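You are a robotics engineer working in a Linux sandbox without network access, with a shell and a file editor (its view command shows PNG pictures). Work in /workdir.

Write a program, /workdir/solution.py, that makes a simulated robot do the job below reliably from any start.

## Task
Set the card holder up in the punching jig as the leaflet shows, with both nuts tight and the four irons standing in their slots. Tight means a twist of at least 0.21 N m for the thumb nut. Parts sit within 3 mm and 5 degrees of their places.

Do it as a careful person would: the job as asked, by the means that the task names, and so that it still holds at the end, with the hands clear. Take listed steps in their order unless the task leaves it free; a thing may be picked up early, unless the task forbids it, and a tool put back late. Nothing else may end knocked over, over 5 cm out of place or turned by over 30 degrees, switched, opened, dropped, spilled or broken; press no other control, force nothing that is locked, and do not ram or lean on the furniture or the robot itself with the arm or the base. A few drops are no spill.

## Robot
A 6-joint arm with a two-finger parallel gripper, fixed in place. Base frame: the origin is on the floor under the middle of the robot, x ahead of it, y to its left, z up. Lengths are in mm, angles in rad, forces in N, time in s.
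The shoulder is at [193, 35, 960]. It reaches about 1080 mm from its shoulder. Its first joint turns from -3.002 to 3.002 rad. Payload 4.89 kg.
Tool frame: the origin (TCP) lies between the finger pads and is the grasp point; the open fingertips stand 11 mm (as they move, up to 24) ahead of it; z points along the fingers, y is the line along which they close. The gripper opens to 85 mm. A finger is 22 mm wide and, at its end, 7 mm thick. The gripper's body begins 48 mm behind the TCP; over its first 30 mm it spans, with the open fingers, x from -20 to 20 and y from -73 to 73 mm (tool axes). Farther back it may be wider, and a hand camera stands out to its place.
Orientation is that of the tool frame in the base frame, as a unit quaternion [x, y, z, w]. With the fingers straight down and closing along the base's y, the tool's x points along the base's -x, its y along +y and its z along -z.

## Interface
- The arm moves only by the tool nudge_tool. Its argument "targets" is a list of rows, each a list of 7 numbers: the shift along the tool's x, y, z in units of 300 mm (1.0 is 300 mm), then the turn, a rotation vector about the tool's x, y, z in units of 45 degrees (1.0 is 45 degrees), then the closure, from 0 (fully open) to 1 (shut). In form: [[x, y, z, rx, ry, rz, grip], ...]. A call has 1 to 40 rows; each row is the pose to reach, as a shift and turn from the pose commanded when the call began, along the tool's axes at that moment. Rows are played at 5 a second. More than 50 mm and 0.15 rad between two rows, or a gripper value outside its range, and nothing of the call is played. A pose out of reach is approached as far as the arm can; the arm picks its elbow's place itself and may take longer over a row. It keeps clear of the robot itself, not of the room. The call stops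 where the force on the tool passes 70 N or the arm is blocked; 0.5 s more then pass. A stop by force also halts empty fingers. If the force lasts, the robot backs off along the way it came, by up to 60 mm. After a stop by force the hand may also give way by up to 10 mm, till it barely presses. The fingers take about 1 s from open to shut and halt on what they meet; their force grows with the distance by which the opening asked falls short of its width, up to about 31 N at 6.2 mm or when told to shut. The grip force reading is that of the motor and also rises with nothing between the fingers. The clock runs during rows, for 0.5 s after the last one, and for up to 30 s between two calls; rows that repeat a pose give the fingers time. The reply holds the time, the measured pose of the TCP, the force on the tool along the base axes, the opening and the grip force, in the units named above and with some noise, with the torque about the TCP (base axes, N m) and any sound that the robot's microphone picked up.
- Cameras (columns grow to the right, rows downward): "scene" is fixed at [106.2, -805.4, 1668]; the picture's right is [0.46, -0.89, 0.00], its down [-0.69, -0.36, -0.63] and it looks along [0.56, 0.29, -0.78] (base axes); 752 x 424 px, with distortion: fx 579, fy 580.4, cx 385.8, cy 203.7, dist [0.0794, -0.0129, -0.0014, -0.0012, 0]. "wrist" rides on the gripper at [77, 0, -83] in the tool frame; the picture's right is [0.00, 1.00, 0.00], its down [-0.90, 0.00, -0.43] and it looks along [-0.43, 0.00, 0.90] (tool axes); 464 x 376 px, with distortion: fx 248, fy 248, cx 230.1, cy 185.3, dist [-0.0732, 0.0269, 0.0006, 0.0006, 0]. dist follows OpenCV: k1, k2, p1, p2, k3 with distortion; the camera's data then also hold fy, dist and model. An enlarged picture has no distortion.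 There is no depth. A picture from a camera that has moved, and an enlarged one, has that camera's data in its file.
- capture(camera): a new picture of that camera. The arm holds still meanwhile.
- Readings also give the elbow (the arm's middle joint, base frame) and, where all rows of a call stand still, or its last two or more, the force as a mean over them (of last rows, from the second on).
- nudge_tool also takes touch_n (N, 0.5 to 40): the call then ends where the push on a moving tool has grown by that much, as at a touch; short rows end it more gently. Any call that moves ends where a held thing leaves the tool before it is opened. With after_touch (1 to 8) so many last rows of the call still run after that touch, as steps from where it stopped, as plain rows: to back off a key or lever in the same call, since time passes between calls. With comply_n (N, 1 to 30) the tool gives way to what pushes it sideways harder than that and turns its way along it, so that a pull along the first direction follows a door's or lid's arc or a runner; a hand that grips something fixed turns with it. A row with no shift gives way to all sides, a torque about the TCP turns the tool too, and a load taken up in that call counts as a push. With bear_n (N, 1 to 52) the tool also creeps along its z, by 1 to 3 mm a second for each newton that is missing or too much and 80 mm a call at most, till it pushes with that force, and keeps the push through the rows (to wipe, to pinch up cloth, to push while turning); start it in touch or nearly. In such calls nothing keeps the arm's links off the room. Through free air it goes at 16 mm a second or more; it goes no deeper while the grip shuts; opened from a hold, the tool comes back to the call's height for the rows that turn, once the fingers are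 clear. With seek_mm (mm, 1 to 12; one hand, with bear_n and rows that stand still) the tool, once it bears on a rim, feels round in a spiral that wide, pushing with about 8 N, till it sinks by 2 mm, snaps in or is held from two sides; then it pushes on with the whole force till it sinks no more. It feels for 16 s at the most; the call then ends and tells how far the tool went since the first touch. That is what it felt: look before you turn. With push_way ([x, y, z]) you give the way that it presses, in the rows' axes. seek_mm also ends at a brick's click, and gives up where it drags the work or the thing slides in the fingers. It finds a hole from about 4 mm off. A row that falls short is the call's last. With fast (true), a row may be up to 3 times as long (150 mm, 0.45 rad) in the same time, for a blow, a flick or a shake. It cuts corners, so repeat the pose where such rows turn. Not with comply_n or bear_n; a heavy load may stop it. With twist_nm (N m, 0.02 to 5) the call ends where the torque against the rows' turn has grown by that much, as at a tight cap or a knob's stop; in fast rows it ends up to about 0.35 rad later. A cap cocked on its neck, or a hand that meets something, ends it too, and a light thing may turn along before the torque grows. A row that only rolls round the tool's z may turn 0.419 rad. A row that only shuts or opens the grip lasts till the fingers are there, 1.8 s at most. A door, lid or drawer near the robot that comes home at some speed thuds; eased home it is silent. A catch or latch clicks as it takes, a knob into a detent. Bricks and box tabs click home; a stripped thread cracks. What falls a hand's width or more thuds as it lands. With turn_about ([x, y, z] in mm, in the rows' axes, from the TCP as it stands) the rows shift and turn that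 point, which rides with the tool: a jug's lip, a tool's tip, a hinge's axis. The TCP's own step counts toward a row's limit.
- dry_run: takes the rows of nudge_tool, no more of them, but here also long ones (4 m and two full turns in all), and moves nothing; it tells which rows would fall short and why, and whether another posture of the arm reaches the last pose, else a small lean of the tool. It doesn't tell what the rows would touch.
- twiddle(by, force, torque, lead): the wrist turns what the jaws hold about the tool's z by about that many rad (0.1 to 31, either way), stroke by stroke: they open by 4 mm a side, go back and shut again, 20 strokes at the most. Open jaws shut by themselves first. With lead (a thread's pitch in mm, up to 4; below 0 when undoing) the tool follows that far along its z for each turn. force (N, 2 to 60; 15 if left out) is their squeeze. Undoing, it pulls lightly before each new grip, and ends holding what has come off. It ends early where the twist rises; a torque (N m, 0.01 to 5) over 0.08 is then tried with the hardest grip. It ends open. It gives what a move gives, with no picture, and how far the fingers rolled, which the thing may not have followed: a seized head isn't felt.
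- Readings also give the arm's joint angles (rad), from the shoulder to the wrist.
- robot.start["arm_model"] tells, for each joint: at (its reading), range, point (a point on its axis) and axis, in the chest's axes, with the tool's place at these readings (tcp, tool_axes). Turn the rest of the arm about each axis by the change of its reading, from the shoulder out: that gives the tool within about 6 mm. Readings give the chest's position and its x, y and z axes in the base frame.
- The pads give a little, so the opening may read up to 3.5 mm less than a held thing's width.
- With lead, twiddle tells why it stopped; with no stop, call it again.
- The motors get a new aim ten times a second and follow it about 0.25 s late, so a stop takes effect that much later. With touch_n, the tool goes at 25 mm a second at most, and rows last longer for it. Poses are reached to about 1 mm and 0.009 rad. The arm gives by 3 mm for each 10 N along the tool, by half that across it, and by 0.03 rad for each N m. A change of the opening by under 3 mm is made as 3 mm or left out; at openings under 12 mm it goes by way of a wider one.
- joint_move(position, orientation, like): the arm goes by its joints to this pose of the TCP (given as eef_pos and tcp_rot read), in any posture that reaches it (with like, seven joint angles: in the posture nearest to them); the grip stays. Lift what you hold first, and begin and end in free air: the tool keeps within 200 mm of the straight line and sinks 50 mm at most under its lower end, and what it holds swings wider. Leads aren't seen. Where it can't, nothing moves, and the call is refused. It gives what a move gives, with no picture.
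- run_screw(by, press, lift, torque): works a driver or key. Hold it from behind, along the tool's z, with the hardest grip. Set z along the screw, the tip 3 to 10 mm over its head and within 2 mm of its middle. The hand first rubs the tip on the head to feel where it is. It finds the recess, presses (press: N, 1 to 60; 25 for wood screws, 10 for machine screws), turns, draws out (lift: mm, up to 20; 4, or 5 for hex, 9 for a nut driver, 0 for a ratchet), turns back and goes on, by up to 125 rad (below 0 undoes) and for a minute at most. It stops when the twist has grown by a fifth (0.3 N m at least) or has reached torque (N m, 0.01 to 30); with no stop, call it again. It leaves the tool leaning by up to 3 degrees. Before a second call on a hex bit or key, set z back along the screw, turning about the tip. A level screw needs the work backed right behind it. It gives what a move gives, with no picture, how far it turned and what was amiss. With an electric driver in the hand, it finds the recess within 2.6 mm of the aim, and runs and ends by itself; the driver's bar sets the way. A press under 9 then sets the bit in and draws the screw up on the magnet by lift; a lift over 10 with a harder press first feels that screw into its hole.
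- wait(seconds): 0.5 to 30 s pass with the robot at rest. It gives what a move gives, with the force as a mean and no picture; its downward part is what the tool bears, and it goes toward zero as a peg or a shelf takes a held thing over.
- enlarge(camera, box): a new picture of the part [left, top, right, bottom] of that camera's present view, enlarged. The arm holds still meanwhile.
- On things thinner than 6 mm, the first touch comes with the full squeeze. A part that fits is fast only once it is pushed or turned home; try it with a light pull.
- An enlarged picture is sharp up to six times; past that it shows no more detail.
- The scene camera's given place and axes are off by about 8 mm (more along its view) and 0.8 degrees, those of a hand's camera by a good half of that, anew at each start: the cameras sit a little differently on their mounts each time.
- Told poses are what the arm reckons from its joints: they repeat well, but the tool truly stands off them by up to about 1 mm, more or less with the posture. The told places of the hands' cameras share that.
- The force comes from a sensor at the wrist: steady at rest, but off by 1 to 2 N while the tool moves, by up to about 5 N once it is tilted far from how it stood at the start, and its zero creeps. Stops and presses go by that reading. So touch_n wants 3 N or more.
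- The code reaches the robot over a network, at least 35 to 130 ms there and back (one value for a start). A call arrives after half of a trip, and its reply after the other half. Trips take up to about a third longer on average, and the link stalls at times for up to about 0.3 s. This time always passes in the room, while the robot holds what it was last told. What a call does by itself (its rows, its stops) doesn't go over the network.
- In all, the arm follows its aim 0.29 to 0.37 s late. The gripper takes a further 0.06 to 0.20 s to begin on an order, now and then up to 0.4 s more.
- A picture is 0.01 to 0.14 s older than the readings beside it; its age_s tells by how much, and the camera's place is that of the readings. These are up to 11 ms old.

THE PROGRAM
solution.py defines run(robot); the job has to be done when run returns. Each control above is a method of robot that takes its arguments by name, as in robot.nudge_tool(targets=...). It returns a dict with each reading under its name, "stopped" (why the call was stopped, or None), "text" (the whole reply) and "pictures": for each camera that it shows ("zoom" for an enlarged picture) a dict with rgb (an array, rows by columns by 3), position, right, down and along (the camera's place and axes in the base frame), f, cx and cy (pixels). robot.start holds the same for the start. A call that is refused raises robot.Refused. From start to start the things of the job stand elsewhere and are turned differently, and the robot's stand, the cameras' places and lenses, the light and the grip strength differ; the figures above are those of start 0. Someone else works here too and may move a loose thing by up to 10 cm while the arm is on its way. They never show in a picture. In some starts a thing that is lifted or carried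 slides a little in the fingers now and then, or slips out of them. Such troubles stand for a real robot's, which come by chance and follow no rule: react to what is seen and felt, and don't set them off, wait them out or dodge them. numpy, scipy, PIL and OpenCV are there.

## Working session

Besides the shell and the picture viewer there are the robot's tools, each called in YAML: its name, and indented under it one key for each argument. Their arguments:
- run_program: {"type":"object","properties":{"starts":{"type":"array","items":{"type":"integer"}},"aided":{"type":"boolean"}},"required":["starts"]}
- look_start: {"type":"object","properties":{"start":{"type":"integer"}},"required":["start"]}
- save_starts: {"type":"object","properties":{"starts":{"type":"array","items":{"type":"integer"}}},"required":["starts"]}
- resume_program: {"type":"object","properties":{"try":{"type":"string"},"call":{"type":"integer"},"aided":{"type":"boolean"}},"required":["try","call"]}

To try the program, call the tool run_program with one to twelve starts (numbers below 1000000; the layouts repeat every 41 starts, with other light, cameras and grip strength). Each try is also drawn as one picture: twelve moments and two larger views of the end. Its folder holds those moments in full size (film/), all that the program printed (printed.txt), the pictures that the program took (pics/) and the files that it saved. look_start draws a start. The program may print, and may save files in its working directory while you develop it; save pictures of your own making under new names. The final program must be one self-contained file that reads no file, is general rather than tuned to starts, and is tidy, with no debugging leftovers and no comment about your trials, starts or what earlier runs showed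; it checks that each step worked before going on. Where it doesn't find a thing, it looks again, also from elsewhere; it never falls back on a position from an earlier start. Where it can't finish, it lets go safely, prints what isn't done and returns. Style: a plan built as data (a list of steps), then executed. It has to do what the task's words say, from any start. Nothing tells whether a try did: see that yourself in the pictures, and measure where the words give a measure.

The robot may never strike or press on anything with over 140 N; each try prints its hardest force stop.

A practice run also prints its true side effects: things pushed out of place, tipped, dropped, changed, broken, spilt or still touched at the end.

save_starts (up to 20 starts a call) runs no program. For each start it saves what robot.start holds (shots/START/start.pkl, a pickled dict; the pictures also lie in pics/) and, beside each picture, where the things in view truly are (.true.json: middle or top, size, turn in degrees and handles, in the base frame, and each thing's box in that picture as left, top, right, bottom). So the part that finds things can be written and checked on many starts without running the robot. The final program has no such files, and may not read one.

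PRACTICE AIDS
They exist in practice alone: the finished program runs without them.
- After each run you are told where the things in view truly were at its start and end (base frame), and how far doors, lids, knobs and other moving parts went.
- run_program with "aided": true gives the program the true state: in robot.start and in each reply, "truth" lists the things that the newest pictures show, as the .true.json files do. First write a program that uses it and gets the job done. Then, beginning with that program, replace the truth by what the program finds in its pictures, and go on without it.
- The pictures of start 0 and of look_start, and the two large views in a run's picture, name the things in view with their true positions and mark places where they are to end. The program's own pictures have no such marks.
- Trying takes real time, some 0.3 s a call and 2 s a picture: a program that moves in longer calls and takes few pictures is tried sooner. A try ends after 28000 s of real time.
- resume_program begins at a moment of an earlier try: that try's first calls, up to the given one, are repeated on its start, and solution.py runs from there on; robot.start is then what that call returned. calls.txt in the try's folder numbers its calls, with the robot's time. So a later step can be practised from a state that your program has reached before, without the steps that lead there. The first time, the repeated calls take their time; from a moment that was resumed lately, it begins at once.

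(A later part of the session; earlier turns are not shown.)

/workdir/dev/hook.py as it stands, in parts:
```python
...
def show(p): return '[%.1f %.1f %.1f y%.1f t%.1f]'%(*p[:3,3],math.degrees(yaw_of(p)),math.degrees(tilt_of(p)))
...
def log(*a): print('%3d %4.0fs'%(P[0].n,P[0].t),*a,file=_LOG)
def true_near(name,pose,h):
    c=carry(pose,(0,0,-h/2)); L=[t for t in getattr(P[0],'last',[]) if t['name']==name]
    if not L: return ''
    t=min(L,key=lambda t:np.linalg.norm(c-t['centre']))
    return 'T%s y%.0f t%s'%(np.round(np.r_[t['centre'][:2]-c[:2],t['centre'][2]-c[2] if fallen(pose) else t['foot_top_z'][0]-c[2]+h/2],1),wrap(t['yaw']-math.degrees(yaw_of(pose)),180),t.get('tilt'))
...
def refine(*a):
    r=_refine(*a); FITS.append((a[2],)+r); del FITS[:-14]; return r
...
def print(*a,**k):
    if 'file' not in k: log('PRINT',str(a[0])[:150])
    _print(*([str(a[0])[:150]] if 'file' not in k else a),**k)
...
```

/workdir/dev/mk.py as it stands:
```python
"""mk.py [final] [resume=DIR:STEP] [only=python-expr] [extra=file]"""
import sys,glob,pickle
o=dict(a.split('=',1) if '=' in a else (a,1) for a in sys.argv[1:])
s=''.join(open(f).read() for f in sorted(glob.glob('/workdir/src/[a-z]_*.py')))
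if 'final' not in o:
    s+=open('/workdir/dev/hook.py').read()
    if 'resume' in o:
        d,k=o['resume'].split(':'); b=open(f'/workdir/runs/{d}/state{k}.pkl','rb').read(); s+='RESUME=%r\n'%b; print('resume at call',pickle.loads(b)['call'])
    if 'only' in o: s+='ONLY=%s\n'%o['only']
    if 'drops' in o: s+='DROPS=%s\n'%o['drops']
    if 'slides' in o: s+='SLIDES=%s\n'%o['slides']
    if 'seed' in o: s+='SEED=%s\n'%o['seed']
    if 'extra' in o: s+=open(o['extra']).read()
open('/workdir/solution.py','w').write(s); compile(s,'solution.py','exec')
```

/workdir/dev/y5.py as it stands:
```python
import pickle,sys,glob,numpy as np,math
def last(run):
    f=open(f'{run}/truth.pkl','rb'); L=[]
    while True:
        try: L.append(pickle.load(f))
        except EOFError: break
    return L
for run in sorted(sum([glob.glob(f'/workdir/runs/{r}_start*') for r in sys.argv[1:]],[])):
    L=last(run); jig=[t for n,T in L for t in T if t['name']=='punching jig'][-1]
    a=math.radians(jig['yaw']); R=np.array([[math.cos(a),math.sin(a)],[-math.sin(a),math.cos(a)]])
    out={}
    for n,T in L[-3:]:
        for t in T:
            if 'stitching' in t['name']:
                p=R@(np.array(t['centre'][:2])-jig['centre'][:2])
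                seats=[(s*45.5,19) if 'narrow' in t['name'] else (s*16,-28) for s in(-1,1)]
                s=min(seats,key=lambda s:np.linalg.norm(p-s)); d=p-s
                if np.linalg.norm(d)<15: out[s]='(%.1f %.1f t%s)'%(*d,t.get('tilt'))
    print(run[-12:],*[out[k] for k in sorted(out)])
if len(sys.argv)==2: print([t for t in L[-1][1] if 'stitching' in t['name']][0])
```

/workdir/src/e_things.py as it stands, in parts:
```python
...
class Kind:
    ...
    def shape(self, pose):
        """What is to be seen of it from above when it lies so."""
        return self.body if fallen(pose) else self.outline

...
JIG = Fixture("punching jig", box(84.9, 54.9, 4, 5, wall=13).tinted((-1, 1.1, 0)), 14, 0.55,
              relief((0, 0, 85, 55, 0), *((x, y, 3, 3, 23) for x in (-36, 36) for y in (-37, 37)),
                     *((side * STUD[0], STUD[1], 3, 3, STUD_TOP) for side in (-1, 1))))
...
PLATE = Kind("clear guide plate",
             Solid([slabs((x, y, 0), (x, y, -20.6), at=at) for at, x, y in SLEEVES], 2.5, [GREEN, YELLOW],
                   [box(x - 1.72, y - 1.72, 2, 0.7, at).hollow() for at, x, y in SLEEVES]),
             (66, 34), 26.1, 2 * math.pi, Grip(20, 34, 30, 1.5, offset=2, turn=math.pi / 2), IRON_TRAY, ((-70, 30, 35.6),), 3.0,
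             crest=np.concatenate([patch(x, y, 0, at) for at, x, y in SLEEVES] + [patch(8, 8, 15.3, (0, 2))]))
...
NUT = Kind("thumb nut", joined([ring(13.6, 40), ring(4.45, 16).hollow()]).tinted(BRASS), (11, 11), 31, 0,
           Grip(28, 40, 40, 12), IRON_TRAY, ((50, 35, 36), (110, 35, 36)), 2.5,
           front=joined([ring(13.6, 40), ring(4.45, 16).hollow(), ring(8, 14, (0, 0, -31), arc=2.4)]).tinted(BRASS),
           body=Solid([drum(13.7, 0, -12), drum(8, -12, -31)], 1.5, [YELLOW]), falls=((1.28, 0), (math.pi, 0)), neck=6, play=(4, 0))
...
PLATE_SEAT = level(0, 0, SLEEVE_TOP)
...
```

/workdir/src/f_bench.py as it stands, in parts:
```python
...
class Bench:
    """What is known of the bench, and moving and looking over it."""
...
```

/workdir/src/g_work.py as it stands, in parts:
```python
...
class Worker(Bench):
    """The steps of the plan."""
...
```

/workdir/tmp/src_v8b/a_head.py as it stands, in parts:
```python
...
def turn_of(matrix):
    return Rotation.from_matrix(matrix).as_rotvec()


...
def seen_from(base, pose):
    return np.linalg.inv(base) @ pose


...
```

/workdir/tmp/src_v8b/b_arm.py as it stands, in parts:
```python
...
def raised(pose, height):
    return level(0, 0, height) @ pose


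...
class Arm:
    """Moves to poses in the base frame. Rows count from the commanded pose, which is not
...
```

```bash
cd /workdir; for d in runs/062_*; do echo "$(basename $d): "; awk '/STEP 2[0-3] /{s=1} s&&/placed|MEAS|SITS/{print}' $d/log.txt | sed -E 's/^ *[0-9]+ +([0-9]+)s +(placed|MEAS late|SITS no) \[([-0-9.]+) ([-0-9.]+) [-0-9.]+ y[-0-9.]+ t([0-9.]+)\].* t([0-9]+)$/\2 \3,\4 t\6/' | awk '{printf "%s | ", $0; if(NR%4==0) print ""}'; echo; done; python3 dev/y5.py 062 | cut -c1-100; grep -h "SITS" runs/062_*/log.txt; awk '/STEP 22 /{s=1} /STEP 23 /{s=0} s' runs/062_start453/log.txt | cut -c1-170
```

```text
062_start452: 
placed 0.4,-1.8 t1 | placed 0.9,-2.0 t1 | placed 0.3,-1.8 t1 | placed 0.0,-1.3 t1 | 
placed 0.4,-1.5 t1 | placed 0.7,-2.1 t1 | placed 0.0,-1.7 t1 | placed 0.0,-1.3 t1 | 
MEAS late 0.3,-1.5 t1 | MEAS late 0.8,-2.1 t1 | MEAS late 0.2,-1.6 t1 | MEAS late 0.2,-1.3 t1 | 

062_start453: 
placed 0.9,1.9 t1 | placed 1.1,1.6 t1 | SITS no 0.2,-5.3 t4 | SITS no 0.3,-5.2 t4 | 
SITS no 0.4,-5.2 t4 | placed -0.4,-2.3 t2 | placed -0.1,-1.0 t1 | placed 1.3,2.0 t1 | 
placed 1.0,1.6 t1 | placed -0.4,-2.4 t2 | placed -0.0,-0.8 t1 | MEAS late 1.2,2.1 t1 | 
MEAS late 1.0,1.6 t1 | MEAS late -0.4,-2.4 t2 | MEAS late 0.0,-0.8 t1 | 
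062_start457: 
placed 0.2,-1.1 t1 | placed -0.3,-1.9 t1 | placed 0.1,1.4 t1 | placed 0.2,1.9 t1 | 
placed 0.3,-1.4 t1 | placed 0.1,-1.7 t1 | placed 0.1,1.4 t1 | placed -0.0,1.8 t1 | 
MEAS late 0.2,-1.4 t1 | MEAS late -0.0,-1.7 t1 | MEAS late 0.1,1.4 t1 | MEAS late 0.0,1.9 t1 | 

062_start460: 
placed 0.2,1.4 t1 | placed 0.2,0.9 t1 | placed 1.0,1.9 t1 | placed 0.6,2.4 t1 | 
placed 0.4,1.3 t1 | placed 0.3,1.1 t1 | placed 0.7,1.8 t1 | placed 0.8,2.2 t1 | 
MEAS late 0.3,1.4 t1 | MEAS late 0.4,1.1 t1 | MEAS late 0.7,1.8 t1 | MEAS late 0.7,2.1 t1 | 

062_start464: 
placed 0.1,2.5 t2 | placed 0.2,1.9 t1 | placed 0.4,2.5 t1 | placed 0.8,1.7 t1 | 
placed 0.2,2.9 t2 | placed 0.3,2.1 t1 | placed 0.5,2.1 t1 | placed 0.7,1.6 t1 | 
MEAS late 0.2,2.9 t2 | MEAS late 0.3,2.1 t1 | MEAS late 0.5,2.2 t1 | MEAS late 0.8,1.6 t1 | 

062_start466: 
placed -0.1,1.9 t1 | placed -0.1,2.0 t1 | placed 0.7,1.5 t1 | placed 1.0,2.3 t1 | 
placed -0.1,2.0 t1 | placed 0.0,1.9 t1 | placed 0.4,1.8 t1 | placed 0.8,2.0 t1 | 
MEAS late 0.0,2.0 t1 | MEAS late 0.1,2.0 t1 | MEAS late 0.3,1.8 t1 | MEAS late 0.6,2.0 t1 | 

062_start471: 
placed -1.1,2.2 t1 | placed -0.3,1.5 t1 | placed 0.6,1.4 t1 | placed 0.6,2.5 t1 | 
placed -0.9,2.1 t1 | placed -0.4,1.4 t1 | placed 0.5,1.3 t1 | placed 0.7,2.4 t1 | 
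MEAS late -0.9,2.0 t1 | MEAS late -0.4,1.4 t1 | MEAS late 0.5,1.3 t1 | MEAS late 0.7,2.4 t1 | 

062_start477: 
placed -0.9,1.3 t1 | placed -1.1,0.9 t1 | placed 0.7,3.0 t2 | placed 1.4,2.2 t1 | 
placed -1.2,1.1 t1 | placed -1.1,1.1 t1 | placed 0.8,3.0 t2 | placed 1.4,2.3 t1 | 
MEAS late -1.1,1.2 t1 | MEAS late -1.1,1.1 t1 | MEAS late 0.9,3.0 t2 | MEAS late 1.4,2.3 t1 | 

062_start452 (0.5 0.0 t1) (0.0 -1.0 t1) (-0.0 -1.0 t1) (0.5 1.0 t1)
062_start453 (-1.4 0.9 t1) (-0.7 -1.2 t2) (-0.3 -0.1 t1) (-1.6 1.8 t1)
062_start457 (-0.1 0.1 t1) (0.2 0.2 t1) (-0.4 0.1 t1) (0.2 -0.6 t1)
062_start460 (-0.5 0.0 t1) (1.0 1.0 t1) (1.0 1.0 t1) (-0.5 -0.0 t1)
062_start464 (-0.5 0.0 t2) (1.0 1.0 t1) (1.0 0.0 t1) (-0.5 -0.0 t1)
062_start466 (-0.5 0.0 t1) (1.0 1.0 t1) (1.0 1.0 t1) (-0.5 -0.0 t1)
062_start471 (-1.2 -1.6 t1) (0.9 0.2 t1) (0.5 0.7 t1) (-0.6 -0.5 t1)
062_start477 (-1.0 -0.9 t1) (0.2 0.4 t2) (0.4 0.3 t1) (-0.4 -1.1 t1)
{'name': 'narrow stitching iron', 'centre': [644.0, 329.0, 828.0], 'size': [14.0, 8.0, 105.0], 'yaw'
641 1244s  SITS no [0.2 -5.3 0.1 y-0.5 t3.4] 0.85 T[-1.3  1.5 -1. ] y1 t4
643 1244s  SITS no [0.3 -5.2 0.1 y-0.6 t3.4] 0.83 T[-1.4  1.4 -1. ] y1 t4
652 1255s  SITS no [0.4 -5.2 0.0 y-179.8 t3.5] 0.67 T[-1.4  1.4 -1. ] y1 t4
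119  198s  SITS no [48.7 204.3 -15.3 y-68.9 t10.8] 0.95 T[-135.4  160.4  -26.1] y-69 t11
613 1198s STEP 22 stand the left wide stitching iron (real 1507s)
616 1203s  found [531.0 -578.1 859.8 y-92.4 t0.0] 0.69 T[5.  7.1 0.2] y1 t2
629 1225s  held SLID steady 0.75 drop 4.6 ahead -0.7 best 0.75 gap 7.9 T[-3.8 -1.4  5. ] y0 t0
633 1229s  held SLID steady 0.75 drop 2.3 ahead 0.4 best 0.75 gap 7.9 T[-5.  -1.5  6.4] y0 t4
637 1239s  insert short -1.9 [0.3 0.1] [4.1, 1.0, 0.6]
638 1241s  lean [2.8, -2.4, -0.7] [ 0.6 -0.6  0.3]
641 1244s  SITS no [0.2 -5.3 0.1 y-0.5 t3.4] 0.85 T[-1.3  1.5 -1. ] y1 t4
643 1244s  SITS no [0.3 -5.2 0.1 y-0.6 t3.4] 0.83 T[-1.4  1.4 -1. ] y1 t4
644 1244s PRINT stand the left wide stitching iron: the wide stitching iron does not sit in its place
652 1255s  study [642.1 -212.3 880.7 y7.7 t1.2] -> OK [642.4 -208.3 883.0 y7.7 t3.5] margin 0.57 T[-0.9 -0.6 -1.1] y0 t4
652 1255s  SITS no [0.4 -5.2 0.0 y-179.8 t3.5] 0.67 T[-1.4  1.4 -1. ] y1 t4
652 1255s  grasp unease 0.3 lean 0.06 wrist -0.7
654 1259s  found [641.3 -210.0 883.1 y7.9 t0.0] 0.88 T[ 0.7 -2.  -1.1] y0 t4
663 1272s  held  steady 0.94 drop 0.1 ahead -1.0 best 0.94 gap 7.9 T[-0.7 -0.7 -0.9] y-0 t0
667 1277s  held  steady 0.96 drop 0.0 ahead -0.3 best 0.96 gap 7.9 T[-0.6 -0.6 -1. ] y-0 t0
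670 1285s  insert short 0.4 [ 0.4 -0.1] [-0.1, 1.3, -0.2]
671 1287s  lean [-0.2, -2.9, -0.2] [ 0.6 -1.1  0. ]
674 1290s  placed [-0.4 -2.3 -0.1 y0.8 t3.4] 0.98 T[-0.1  0.6 -1. ] y1 t2
```

```bash
cd /workdir && cat > dev/m1.py <<'E'
import sys,cv2,glob,json,numpy as np,re
run=sys.argv[1]; lo,hi,stepn=map(int,sys.argv[2:5])
calls=[l.split() for l in open(f'/workdir/runs/{run}/calls.txt')]
pc=[c for c in calls if c[3] in('enlarge',)]
fs=sorted(glob.glob(f'/workdir/runs/{run}/pics/*_zoom.png'))
print(len(pc),len(fs))
ims=[]
for c,f in list(zip(pc,fs)):
    if lo<=int(c[0])<=hi:
        im=cv2.resize(cv2.imread(f),(308,250)); cv2.putText(im,'%s %ss'%(c[0],c[1]),(4,18),0,.6,(0,255,255),2); ims.append(im)
ims=ims[::stepn]
while len(ims)%6: ims.append(ims[0]*0)
cv2.imwrite('/workdir/tmp/z1.png',np.vstack([np.hstack(ims[i:i+6]) for i in range(0,len(ims),6)]))
E
python3 - <<'E'
import cv2,glob,numpy as np
fs=sorted(glob.glob('/workdir/runs/061_start411/film/*.png'))
ims=[]
for f in fs:
    im=cv2.imread(f); h,w=im.shape[:2]; c=im[int(h*.3):int(h*.7),int(w*.36):int(w*.62)]; c=cv2.resize(c,(390,340),interpolation=cv2.INTER_CUBIC); cv2.putText(c,f.split('_')[-1][:-4],(4,18),0,.6,(0,255,255),2); ims.append(c)
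cv2.imwrite('/workdir/tmp/z2.png',np.vstack([np.hstack(ims[i:i+4]) for i in range(0,12,4)]))
E
grep -n twiddle runs/061_start411/calls.txt | tail -2; python3 dev/m1.py 061_start411 520 715 2
```

```text
286:286 602.3 s twiddle
298:298 675.1 s twiddle
152 152
```

View /workdir/tmp/z2.png

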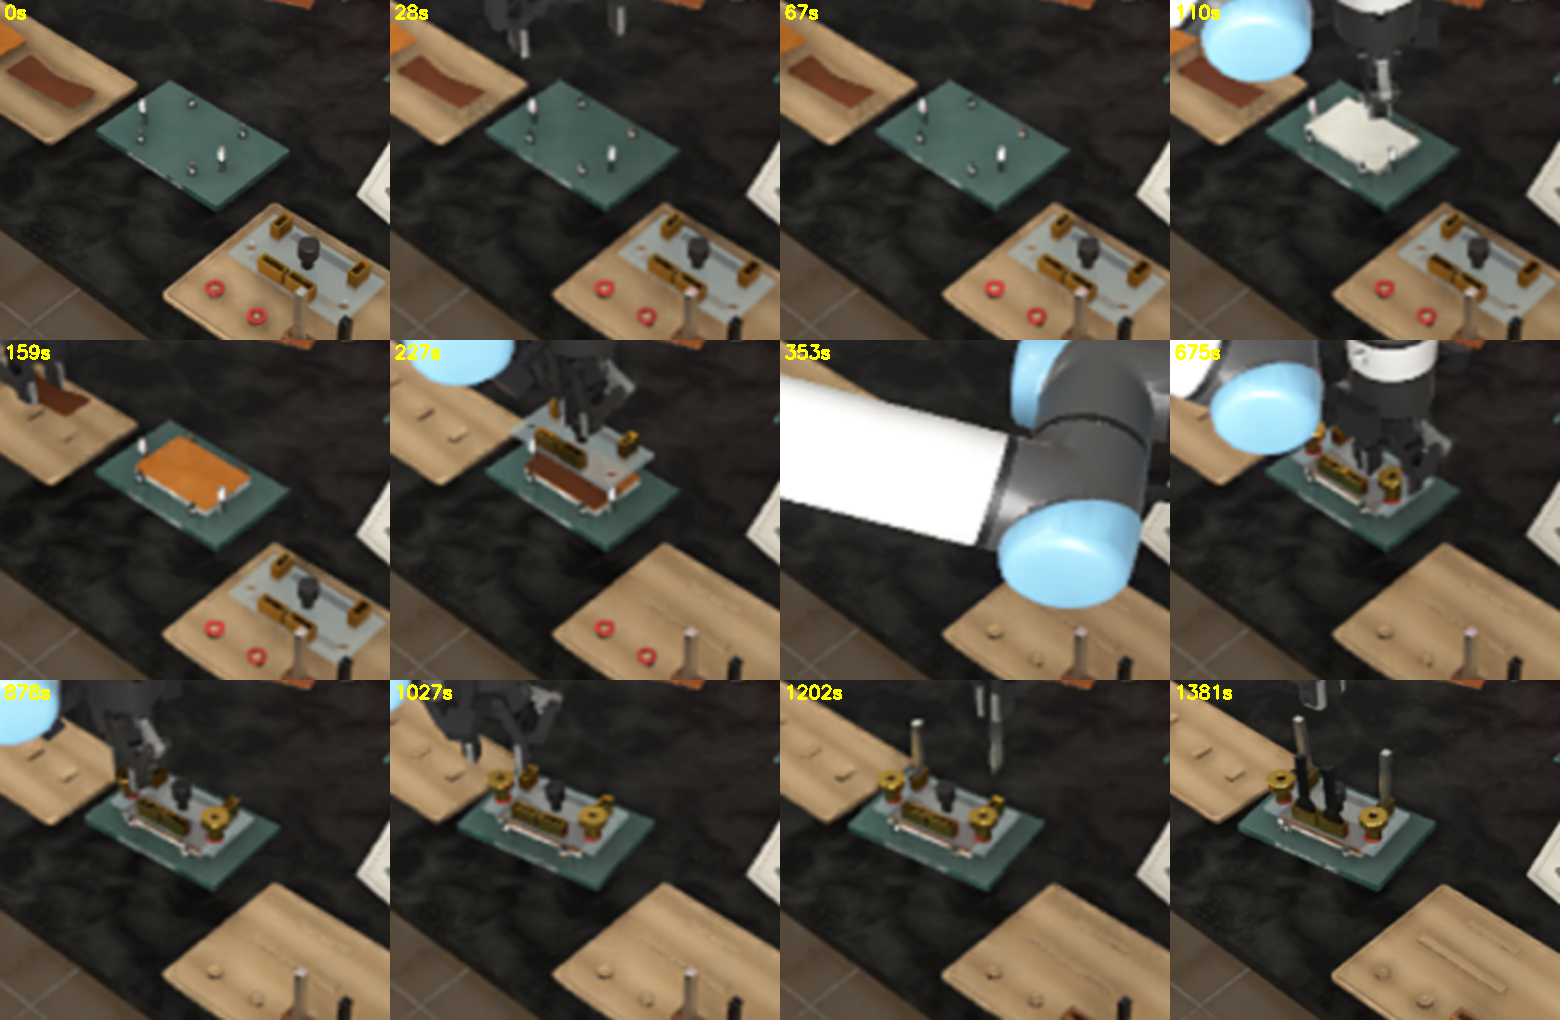

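View /workdir/tmp/z1.png

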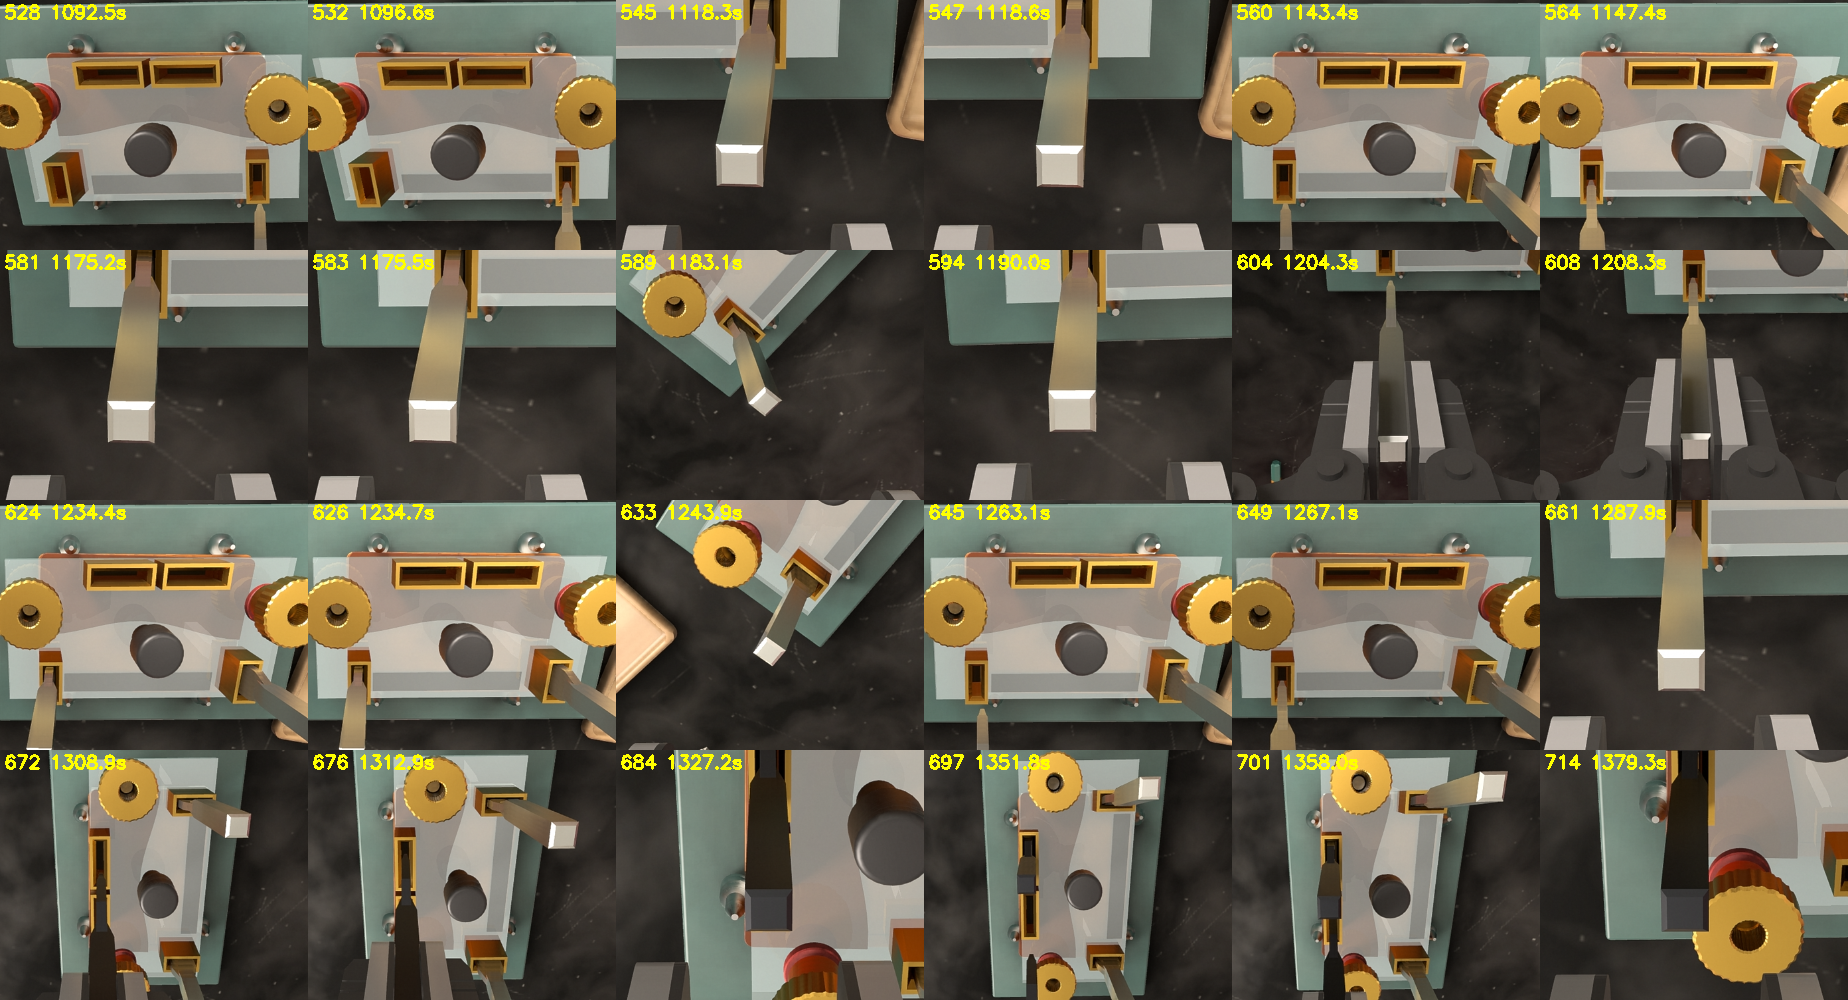

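```bash
cd /workdir && sed -n 296,525p runs/061_start411/calls.txt | awk '{printf "%s:%s:%s ", $1,int($2),substr($4,1,1)}' | fold -w 220; python3 dev/m1.py 061_start411 299 525 2; cat dev/lib2.py
```

```text
296:618:n 297:620:n 298:675:t 299:676:n 300:681:n 301:683:n 302:683:e 303:684:e 304:686:n 305:687:n 306:687:e 307:687:e 308:690:n 309:693:n 310:694:n 311:700:n 312:702:n 313:703:n 314:706:n 315:707:n 316:708:e 317:708:e 
318:711:n 319:712:n 320:714:n 321:716:n 322:718:n 323:724:n 324:726:n 325:727:n 326:730:n 327:730:e 328:730:e 329:733:n 330:735:n 331:736:n 332:738:n 333:739:n 334:742:n 335:744:n 336:749:n 337:751:n 338:753:n 339:755:n 
340:756:e 341:756:e 342:759:n 343:760:n 344:762:n 345:764:n 346:766:n 347:772:n 348:773:n 349:775:n 350:778:n 351:779:n 352:779:e 353:779:e 354:782:n 355:783:n 356:785:n 357:787:n 358:789:n 359:792:n 360:794:n 361:795:n 
362:798:n 363:799:n 364:799:e 365:799:e 366:801:n 367:802:n 368:804:n 369:805:n 370:807:n 371:810:n 372:811:n 373:820:n 374:823:n 375:824:n 376:826:n 377:826:e 378:828:n 379:829:n 380:829:e 381:829:e 382:831:n 383:832:n 
384:834:n 385:835:n 386:837:n 387:839:n 388:841:n 389:851:n 390:853:n 391:854:n 392:856:n 393:857:e 394:858:n 395:859:n 396:860:n 397:860:e 398:860:e 399:862:n 400:865:n 401:867:n 402:877:n 403:879:n 404:881:n 405:883:n 
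406:884:n 407:884:e 408:885:n 409:886:n 410:886:e 411:886:e 412:888:n 413:891:n 414:892:n 415:903:n 416:906:n 417:907:n 418:909:n 419:909:e 420:910:n 421:911:n 422:912:e 423:912:e 424:913:n 425:915:n 426:916:n 427:918:n 
428:919:n 429:922:n 430:924:n 431:934:n 432:936:n 433:938:n 434:940:n 435:940:e 436:942:n 437:943:n 438:944:e 439:946:n 440:947:n 441:947:e 442:948:e 443:949:n 444:952:n 445:954:n 446:961:n 447:963:n 448:964:n 449:966:n 
450:967:n 451:968:e 452:970:n 453:971:n 454:971:e 455:974:n 456:975:n 457:975:e 458:976:e 459:977:n 460:979:n 461:980:n 462:982:n 463:985:n 464:986:n 465:992:n 466:994:n 467:995:n 468:996:n 469:998:n 470:999:n 471:999:e 
472:1002:n 473:1003:n 474:1003:e 475:1006:n 476:1007:n 477:1007:e 478:1008:e 479:1009:n 480:1011:n 481:1013:n 482:1015:n 483:1017:n 484:1018:n 485:1020:n 486:1022:n 487:1023:n 488:1023:e 489:1023:e 490:1025:n 491:1026:n 
492:1028:n 493:1029:n 494:1032:n 495:1034:n 496:1039:n 497:1040:n 498:1041:n 499:1043:n 500:1044:n 501:1046:n 502:1046:e 503:1046:e 504:1048:n 505:1050:n 506:1052:n 507:1061:n 508:1062:n 509:1064:n 510:1064:e 511:1066:n 
512:1067:n 513:1067:e 514:1069:n 515:1070:n 516:1071:e 517:1074:n 518:1075:n 519:1075:e 520:1076:n 521:1080:n 522:1082:n 523:1084:n 524:1086:n 525:1090:n 152 152
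import pickle,json,glob,time,sys,os

exec(''.join(open(f).read() for f in sorted(glob.glob('/workdir/src/[a-z]_*.py'))))
def view_of(d):
    v=View.__new__(View); v.__dict__.update(d); v.rgb=v.rgb.astype(np.float32); return v
def load(png,mount=np.zeros(6)):
    j=json.load(open(png[:-4]+'.json')); j['rgb']=cv2.imread(png)[...,::-1].copy()
    return View(j,mount)
def show(p): return '[%.2f %.2f %.2f | %.2f tilt %.2f]'%(*p[:3,3],math.degrees(yaw_of(p)),math.degrees(tilt_of(p)))
CAM=frame((77,0,-83),np.array([[0,1,0],[-.903,0,-.43],[-.43,0,.903]]).T)
def draw(v,outl,pose,im=None,col=(0,255,0)):
    if im is None: im=np.ascontiguousarray(v.rgb[...,::-1]).astype(np.uint8)
    for p in v.project(carry(pose,outl.seen(carry(np.linalg.inv(pose),v.eye)).points)): cv2.circle(im,(int(p[0]*16),int(p[1]*16)),12,col,-1,cv2.LINE_AA,4)
    return im
def plan(v,T,x,z,half=75,cell=.4,y=0):
    s=np.arange(-half,half,cell); X,Y=np.meshgrid(s+x,y-s)
    px=v.project(carry(T,np.stack([X,Y,0*X+z],-1))); im=np.ascontiguousarray(v.sample(px)[...,::-1]).astype(np.uint8)
    for g in range(-200,201,10):
        c=int((g-x+half)/cell); r=int((half-g+y)/cell)
        if 0<=c<im.shape[1]: cv2.line(im,(c,0),(c,6),(0,255,0),1); (g%20==0) and cv2.putText(im,str(g),(c-8,16),0,.3,(0,255,0))
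        if 0<=r<im.shape[0]: cv2.line(im,(0,r),(6,r),(0,255,0),1); (g%20==0) and cv2.putText(im,str(g),(8,r+3),0,.3,(0,255,0))
    return im
import re
def zooms(run):
    calls=[int(l.split()[0]) for l in open(f'/workdir/runs/{run}/calls.txt') if 'enlarge' in l]
    fs=sorted(glob.glob(f'/workdir/runs/{run}/pics/*_zoom.png'),key=lambda x:int(os.path.basename(x).split('_')[0]))
    assert len(calls)==len(fs),(len(calls),len(fs)); return dict(zip(calls,fs))
def state(run,k): return pickle.load(open(f'/workdir/runs/{run}/state{k}.pkl','rb'))
def pic(run,call):
    z=zooms(run); return load(z[max(c for c in z if c<=call)],state(run,1)['mount'])
def bgr(v,text=''):
    im=np.ascontiguousarray(v.rgb[...,::-1]).astype(np.uint8); cv2.putText(im,text,(4,14),0,.5,(0,255,0)); return im
```

View /workdir/tmp/z1.png

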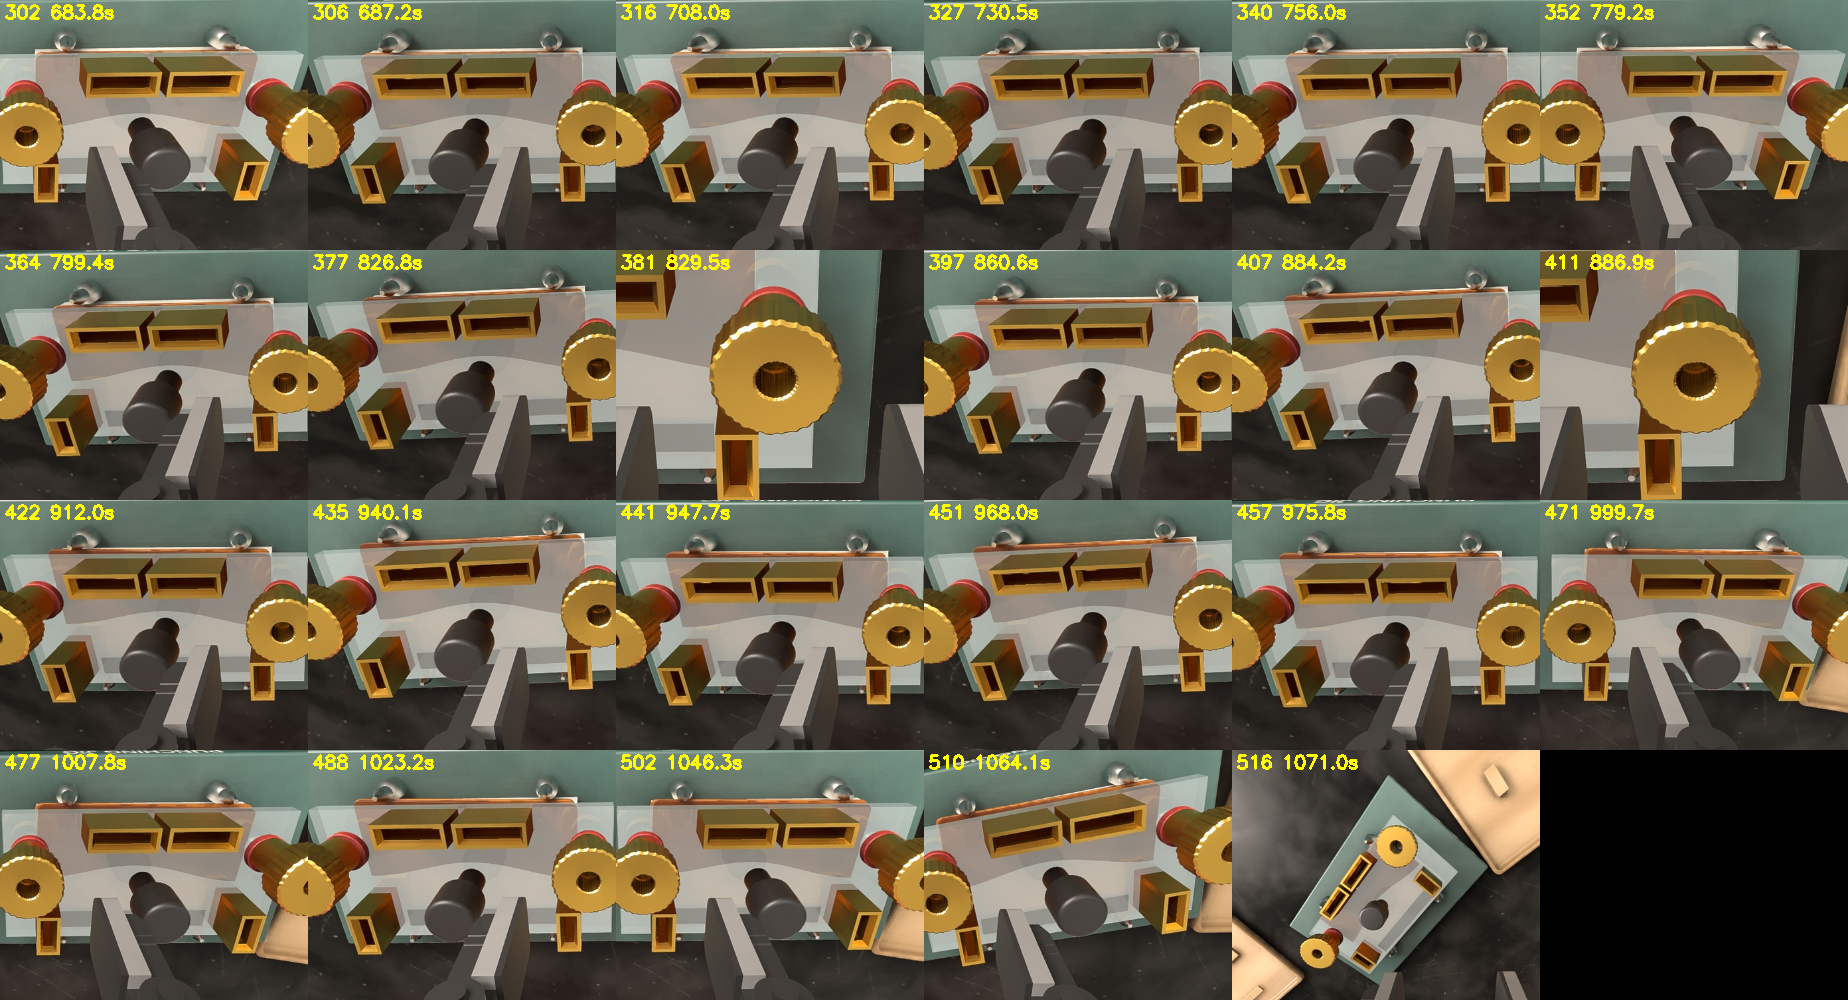

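```bash
cd /workdir && for d in runs/062_* runs/060_start3[345][0139]; do echo -n "$(basename $d): "; awk '/STEP 1[3-9] /{printf " |%s ",$4} /STEP 13 /{s=1} /STEP 19 /{s=0} s&&/MOMENT/{gsub(/[\[\],]/,""); printf "%.2f ",$6}' $d/log.txt; awk '/STEP 15 /{s=1} s&&/MOMENT/{print " grip",$NF; exit}' $d/log.txt; done
cat > dev/x_wind.py <<'E'

_play=Arm.play
def play(s,poses,**o):
    a=s.pose; f=s.reply['wrist_force']; m=s.reply['moment']; r=_play(s,poses,**o)
    if 'twist_nm' in o: log('   WIND turned %.2f'%turn_of(seen_from(a,s.pose)[:3,:3])[2],'F0',f,'M0',m,'F1',s.reply['wrist_force'],'moved',np.round((s.pose-a)[:3,3],1),r and r[:30])
    return r
Arm.play=play
_see_nut=Worker.see_nut
def see_nut(s,step):
    r=_see_nut(s,step); seat=s.places[JIG]@step.seat
    free,share=refine([LV[0]],NUT.outline,raised(seat,r[1]),(2,2,0.3,0,0,0),3)
    log('   NUT jig',show(s.places[JIG]),true_near(JIG.name,s.places[JIG],14),'nut',true_near(NUT.name,raised(seat,r[1]),31),'free',np.round((free-seat)[:3,3],1),'%.2f'%share,'plate',true_near(PLATE.name,s.places[JIG]@s.plate_shift@PLATE_SEAT,26.1))
    return r
Worker.see_nut=see_nut
LV=[None]; _look=Bench.look
def look(s,*a,**k): LV[0]=_look(s,*a,**k); return LV[0]
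Bench.look=look
E
python3 dev/mk.py extra=dev/x_wind.py
```

```text
062_start452:  |13 0.02 0.00 0.01 0.00 -0.10  |14 0.00 0.00 0.02 -0.13  |15 -0.27  |16 -0.11  |17 -0.31  |18 -0.10  |19  grip 41.1
062_start453:  |13 0.02 0.04 0.03 0.02 -0.11  |14 0.03 0.03 0.02 0.03 0.03 0.03 0.02 0.01 0.03 -0.08  |15 -0.05  |16 -0.07  |17 -0.09  |18 -0.17  |19  grip 31.1
062_start457:  |13 0.03 0.06 -0.06  |14 0.06 0.05 0.07 -0.08  |15 0.08  |16 -0.10  |17 -0.08  |18 0.01  |19  grip 43.8
062_start460:  |13 0.04 0.03 0.05 0.08 -0.06  |14 0.06 0.04 0.06 -0.08  |15 0.00  |16 -0.09  |17 0.03  |18 0.00  |19  grip 28.7
062_start464:  |13 0.02 0.02 -0.11  |14 0.01 0.03 -0.14  |15 -0.07  |16 -0.07  |17 -0.06  |18 -0.11  |19  grip 22.6
062_start466:  |13 0.01 0.00 0.00 0.01 -0.09  |14 0.02 0.02 0.02 0.01 0.04 -0.11  |15 -0.08  |16 -0.05  |17 -0.22  |18 -0.06  |19  grip 43.1
062_start471:  |13 0.04 0.02 -0.06  |14 0.03 0.03 0.05 -0.08  |15 -0.11  |16 -0.09  |17 -0.10  |18 -0.06  |19  grip 29.8
062_start477:  |13 0.02 0.00 -0.13  |14 0.02 0.01 0.02 -0.12  |15 -0.18  |16 -0.16  |17 -0.13  |18 -0.04  |19  grip 29.6
060_start330:  |13 0.02 0.04 0.04 -0.06  |14 0.06 0.05 -0.07  |15 -0.11  |16 -0.01  |17 -0.15  |18 -0.04  |19  grip 32.7
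060_start339:  |13 0.02 0.01 0.01 -0.10  |14 0.02 0.04 0.03 0.09 -0.12  |15 -0.21  |16 -0.10  |17 -0.12  |18 -0.09  |19  grip 34.9
060_start343:  |13 0.03 0.03 0.03 -0.08  |14 0.03 0.04 -0.08  |15 -0.15  |16 -0.05  |17 -0.12  |18 -0.03  |19  grip 23.4
060_start351:  |13 0.02 0.04 0.04 0.04 0.05 -0.09  |14 0.06 0.04 0.03 0.05 0.05 -0.11  |15 -0.06  |16 -0.11  |17 -0.05  |18 -0.18  |19  grip 23.6
```

run_program:
  starts: [411,423]
  aided: true

```text
start 411: the program ran to its end; ended at 1120 s after 552 calls; force stops 0; side effects: none; picture: runs/063_start411/film.png
truly, at the start (base frame, mm): punching jig middle [670.0, -310.0, 775.0], turned -90.0 degrees; punching pad middle [638.0, 118.0, 760.0], turned -88.0 degrees; tan back panel middle [637.0, -7.0, 764.0], turned -92.0 degrees; brown pocket panel middle [637.0, -132.0, 764.0], turned -87.0 degrees; clear guide plate middle [611.0, -510.0, 779.0], turned -89.0 degrees; fibre washer middle [536.0, -466.0, 765.0], turned -89.0 degrees; fibre washer middle [536.0, -516.0, 765.0], turned -89.0 degrees; narrow stitching iron middle [534.0, -656.0, 807.0], turned -89.0 degrees; narrow stitching iron middle [533.0, -566.0, 807.0], turned -89.0 degrees; wide stitching iron middle [534.0, -701.0, 807.0], turned -89.0 degrees; wide stitching iron middle [533.0, -611.0, 807.0], turned -89.0 degrees; thumb nut middle [617.0, -630.0, 770.0], turned -89.0 degrees; thumb nut middle [618.0, -690.0, 770.0], turned -89.0 degrees; leather tray middle [637.0, -7.0, 756.0], turned -90.0 degrees
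truly, at the end (base frame, mm): punching jig middle [670.0, -310.0, 775.0], turned -90.0 degrees; punching pad middle [671.0, -310.0, 769.0], turned -90.0 degrees; tan back panel middle [671.0, -310.0, 775.0], turned -90.0 degrees; brown pocket panel middle [655.0, -310.0, 777.0], turned -90.0 degrees; clear guide plate middle [670.0, -311.0, 798.0], turned -90.0 degrees; fibre washer middle [656.0, -365.0, 785.0], turned -30.0 degrees; narrow stitching iron middle [689.0, -355.0, 828.0], turned 0.0 degrees; narrow stitching iron middle [690.0, -264.0, 828.0], turned 0.0 degrees; wide stitching iron middle [643.0, -327.0, 830.0], turned -90.0 degrees; wide stitching iron middle [643.0, -295.0, 830.0], turned -90.0 degrees; thumb nut middle [656.0, -255.0, 803.0], turned -24.0 degrees; thumb nut middle [656.0, -365.0, 803.0], turned -2.0 degrees; iron tray middle [578.0, -580.0, 765.0], turned -90.0 degrees; tape backing scrap middle [938.0, -401.0, 750.0], its own corners [[922.0, -399.0, 750.0], [923.0, -408.0, 750.0], [952.0, -403.0, 750.0], [950.0, -396.0, 750.0]], 100% lying open; leather tray middle [637.0, -7.0, 756.0], turned -90.0 degrees; pencil middle [974.0, -388.0, 754.0], turned -176.0 degrees

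start 423: the program ran to its end; ended at 1161 s after 578 calls; force stops 0; side effects: none; picture: runs/063_start423/film.png
truly, at the start (base frame, mm): punching jig middle [720.0, -260.0, 775.0], turned -90.0 degrees; punching pad middle [613.0, 175.0, 760.0], turned -79.0 degrees; tan back panel middle [634.0, 52.0, 764.0], turned -83.0 degrees; brown pocket panel middle [654.0, -72.0, 764.0], turned -78.0 degrees; clear guide plate middle [662.0, -451.0, 779.0], turned -93.0 degrees; fibre washer middle [590.0, -401.0, 765.0], turned -93.0 degrees; fibre washer middle [587.0, -451.0, 765.0], turned -93.0 degrees; narrow stitching iron middle [575.0, -591.0, 807.0], turned -93.0 degrees; narrow stitching iron middle [580.0, -501.0, 807.0], turned -93.0 degrees; wide stitching iron middle [572.0, -636.0, 807.0], turned -93.0 degrees; wide stitching iron middle [577.0, -546.0, 807.0], turned -93.0 degrees; thumb nut middle [660.0, -571.0, 770.0], turned -93.0 degrees; thumb nut middle [657.0, -631.0, 770.0], turned -93.0 degrees; leather tray middle [634.0, 52.0, 756.0], turned -81.0 degrees
truly, at the end (base frame, mm): punching jig middle [720.0, -260.0, 775.0], turned -90.0 degrees; punching pad middle [720.0, -259.0, 769.0], turned -90.0 degrees; tan back panel middle [721.0, -260.0, 775.0], turned -90.0 degrees; brown pocket panel middle [706.0, -260.0, 777.0], turned -90.0 degrees; clear guide plate middle [720.0, -260.0, 798.0], turned -90.0 degrees; fibre washer middle [706.0, -314.0, 785.0], turned -30.0 degrees; narrow stitching iron middle [739.0, -306.0, 828.0], turned 0.0 degrees; narrow stitching iron middle [740.0, -215.0, 828.0], turned 0.0 degrees; wide stitching iron middle [691.0, -276.0, 830.0], turned -90.0 degrees;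 wide stitching iron middle [691.0, -244.0, 830.0], turned -90.0 degrees; thumb nut middle [706.0, -205.0, 803.0], turned -27.0 degrees; thumb nut middle [706.0, -314.0, 803.0], turned -22.0 degrees; iron tray middle [626.0, -519.0, 765.0], turned -94.0 degrees; tape backing scrap middle [988.0, -351.0, 750.0], its own corners [[971.0, -350.0, 750.0], [973.0, -358.0, 750.0], [1002.0, -353.0, 750.0], [1000.0, -346.0, 750.0]], 100% lying open; leather tray middle [634.0, 52.0, 756.0], turned -81.0 degrees; pencil middle [1024.0, -338.0, 754.0], turned -176.0 degrees
```

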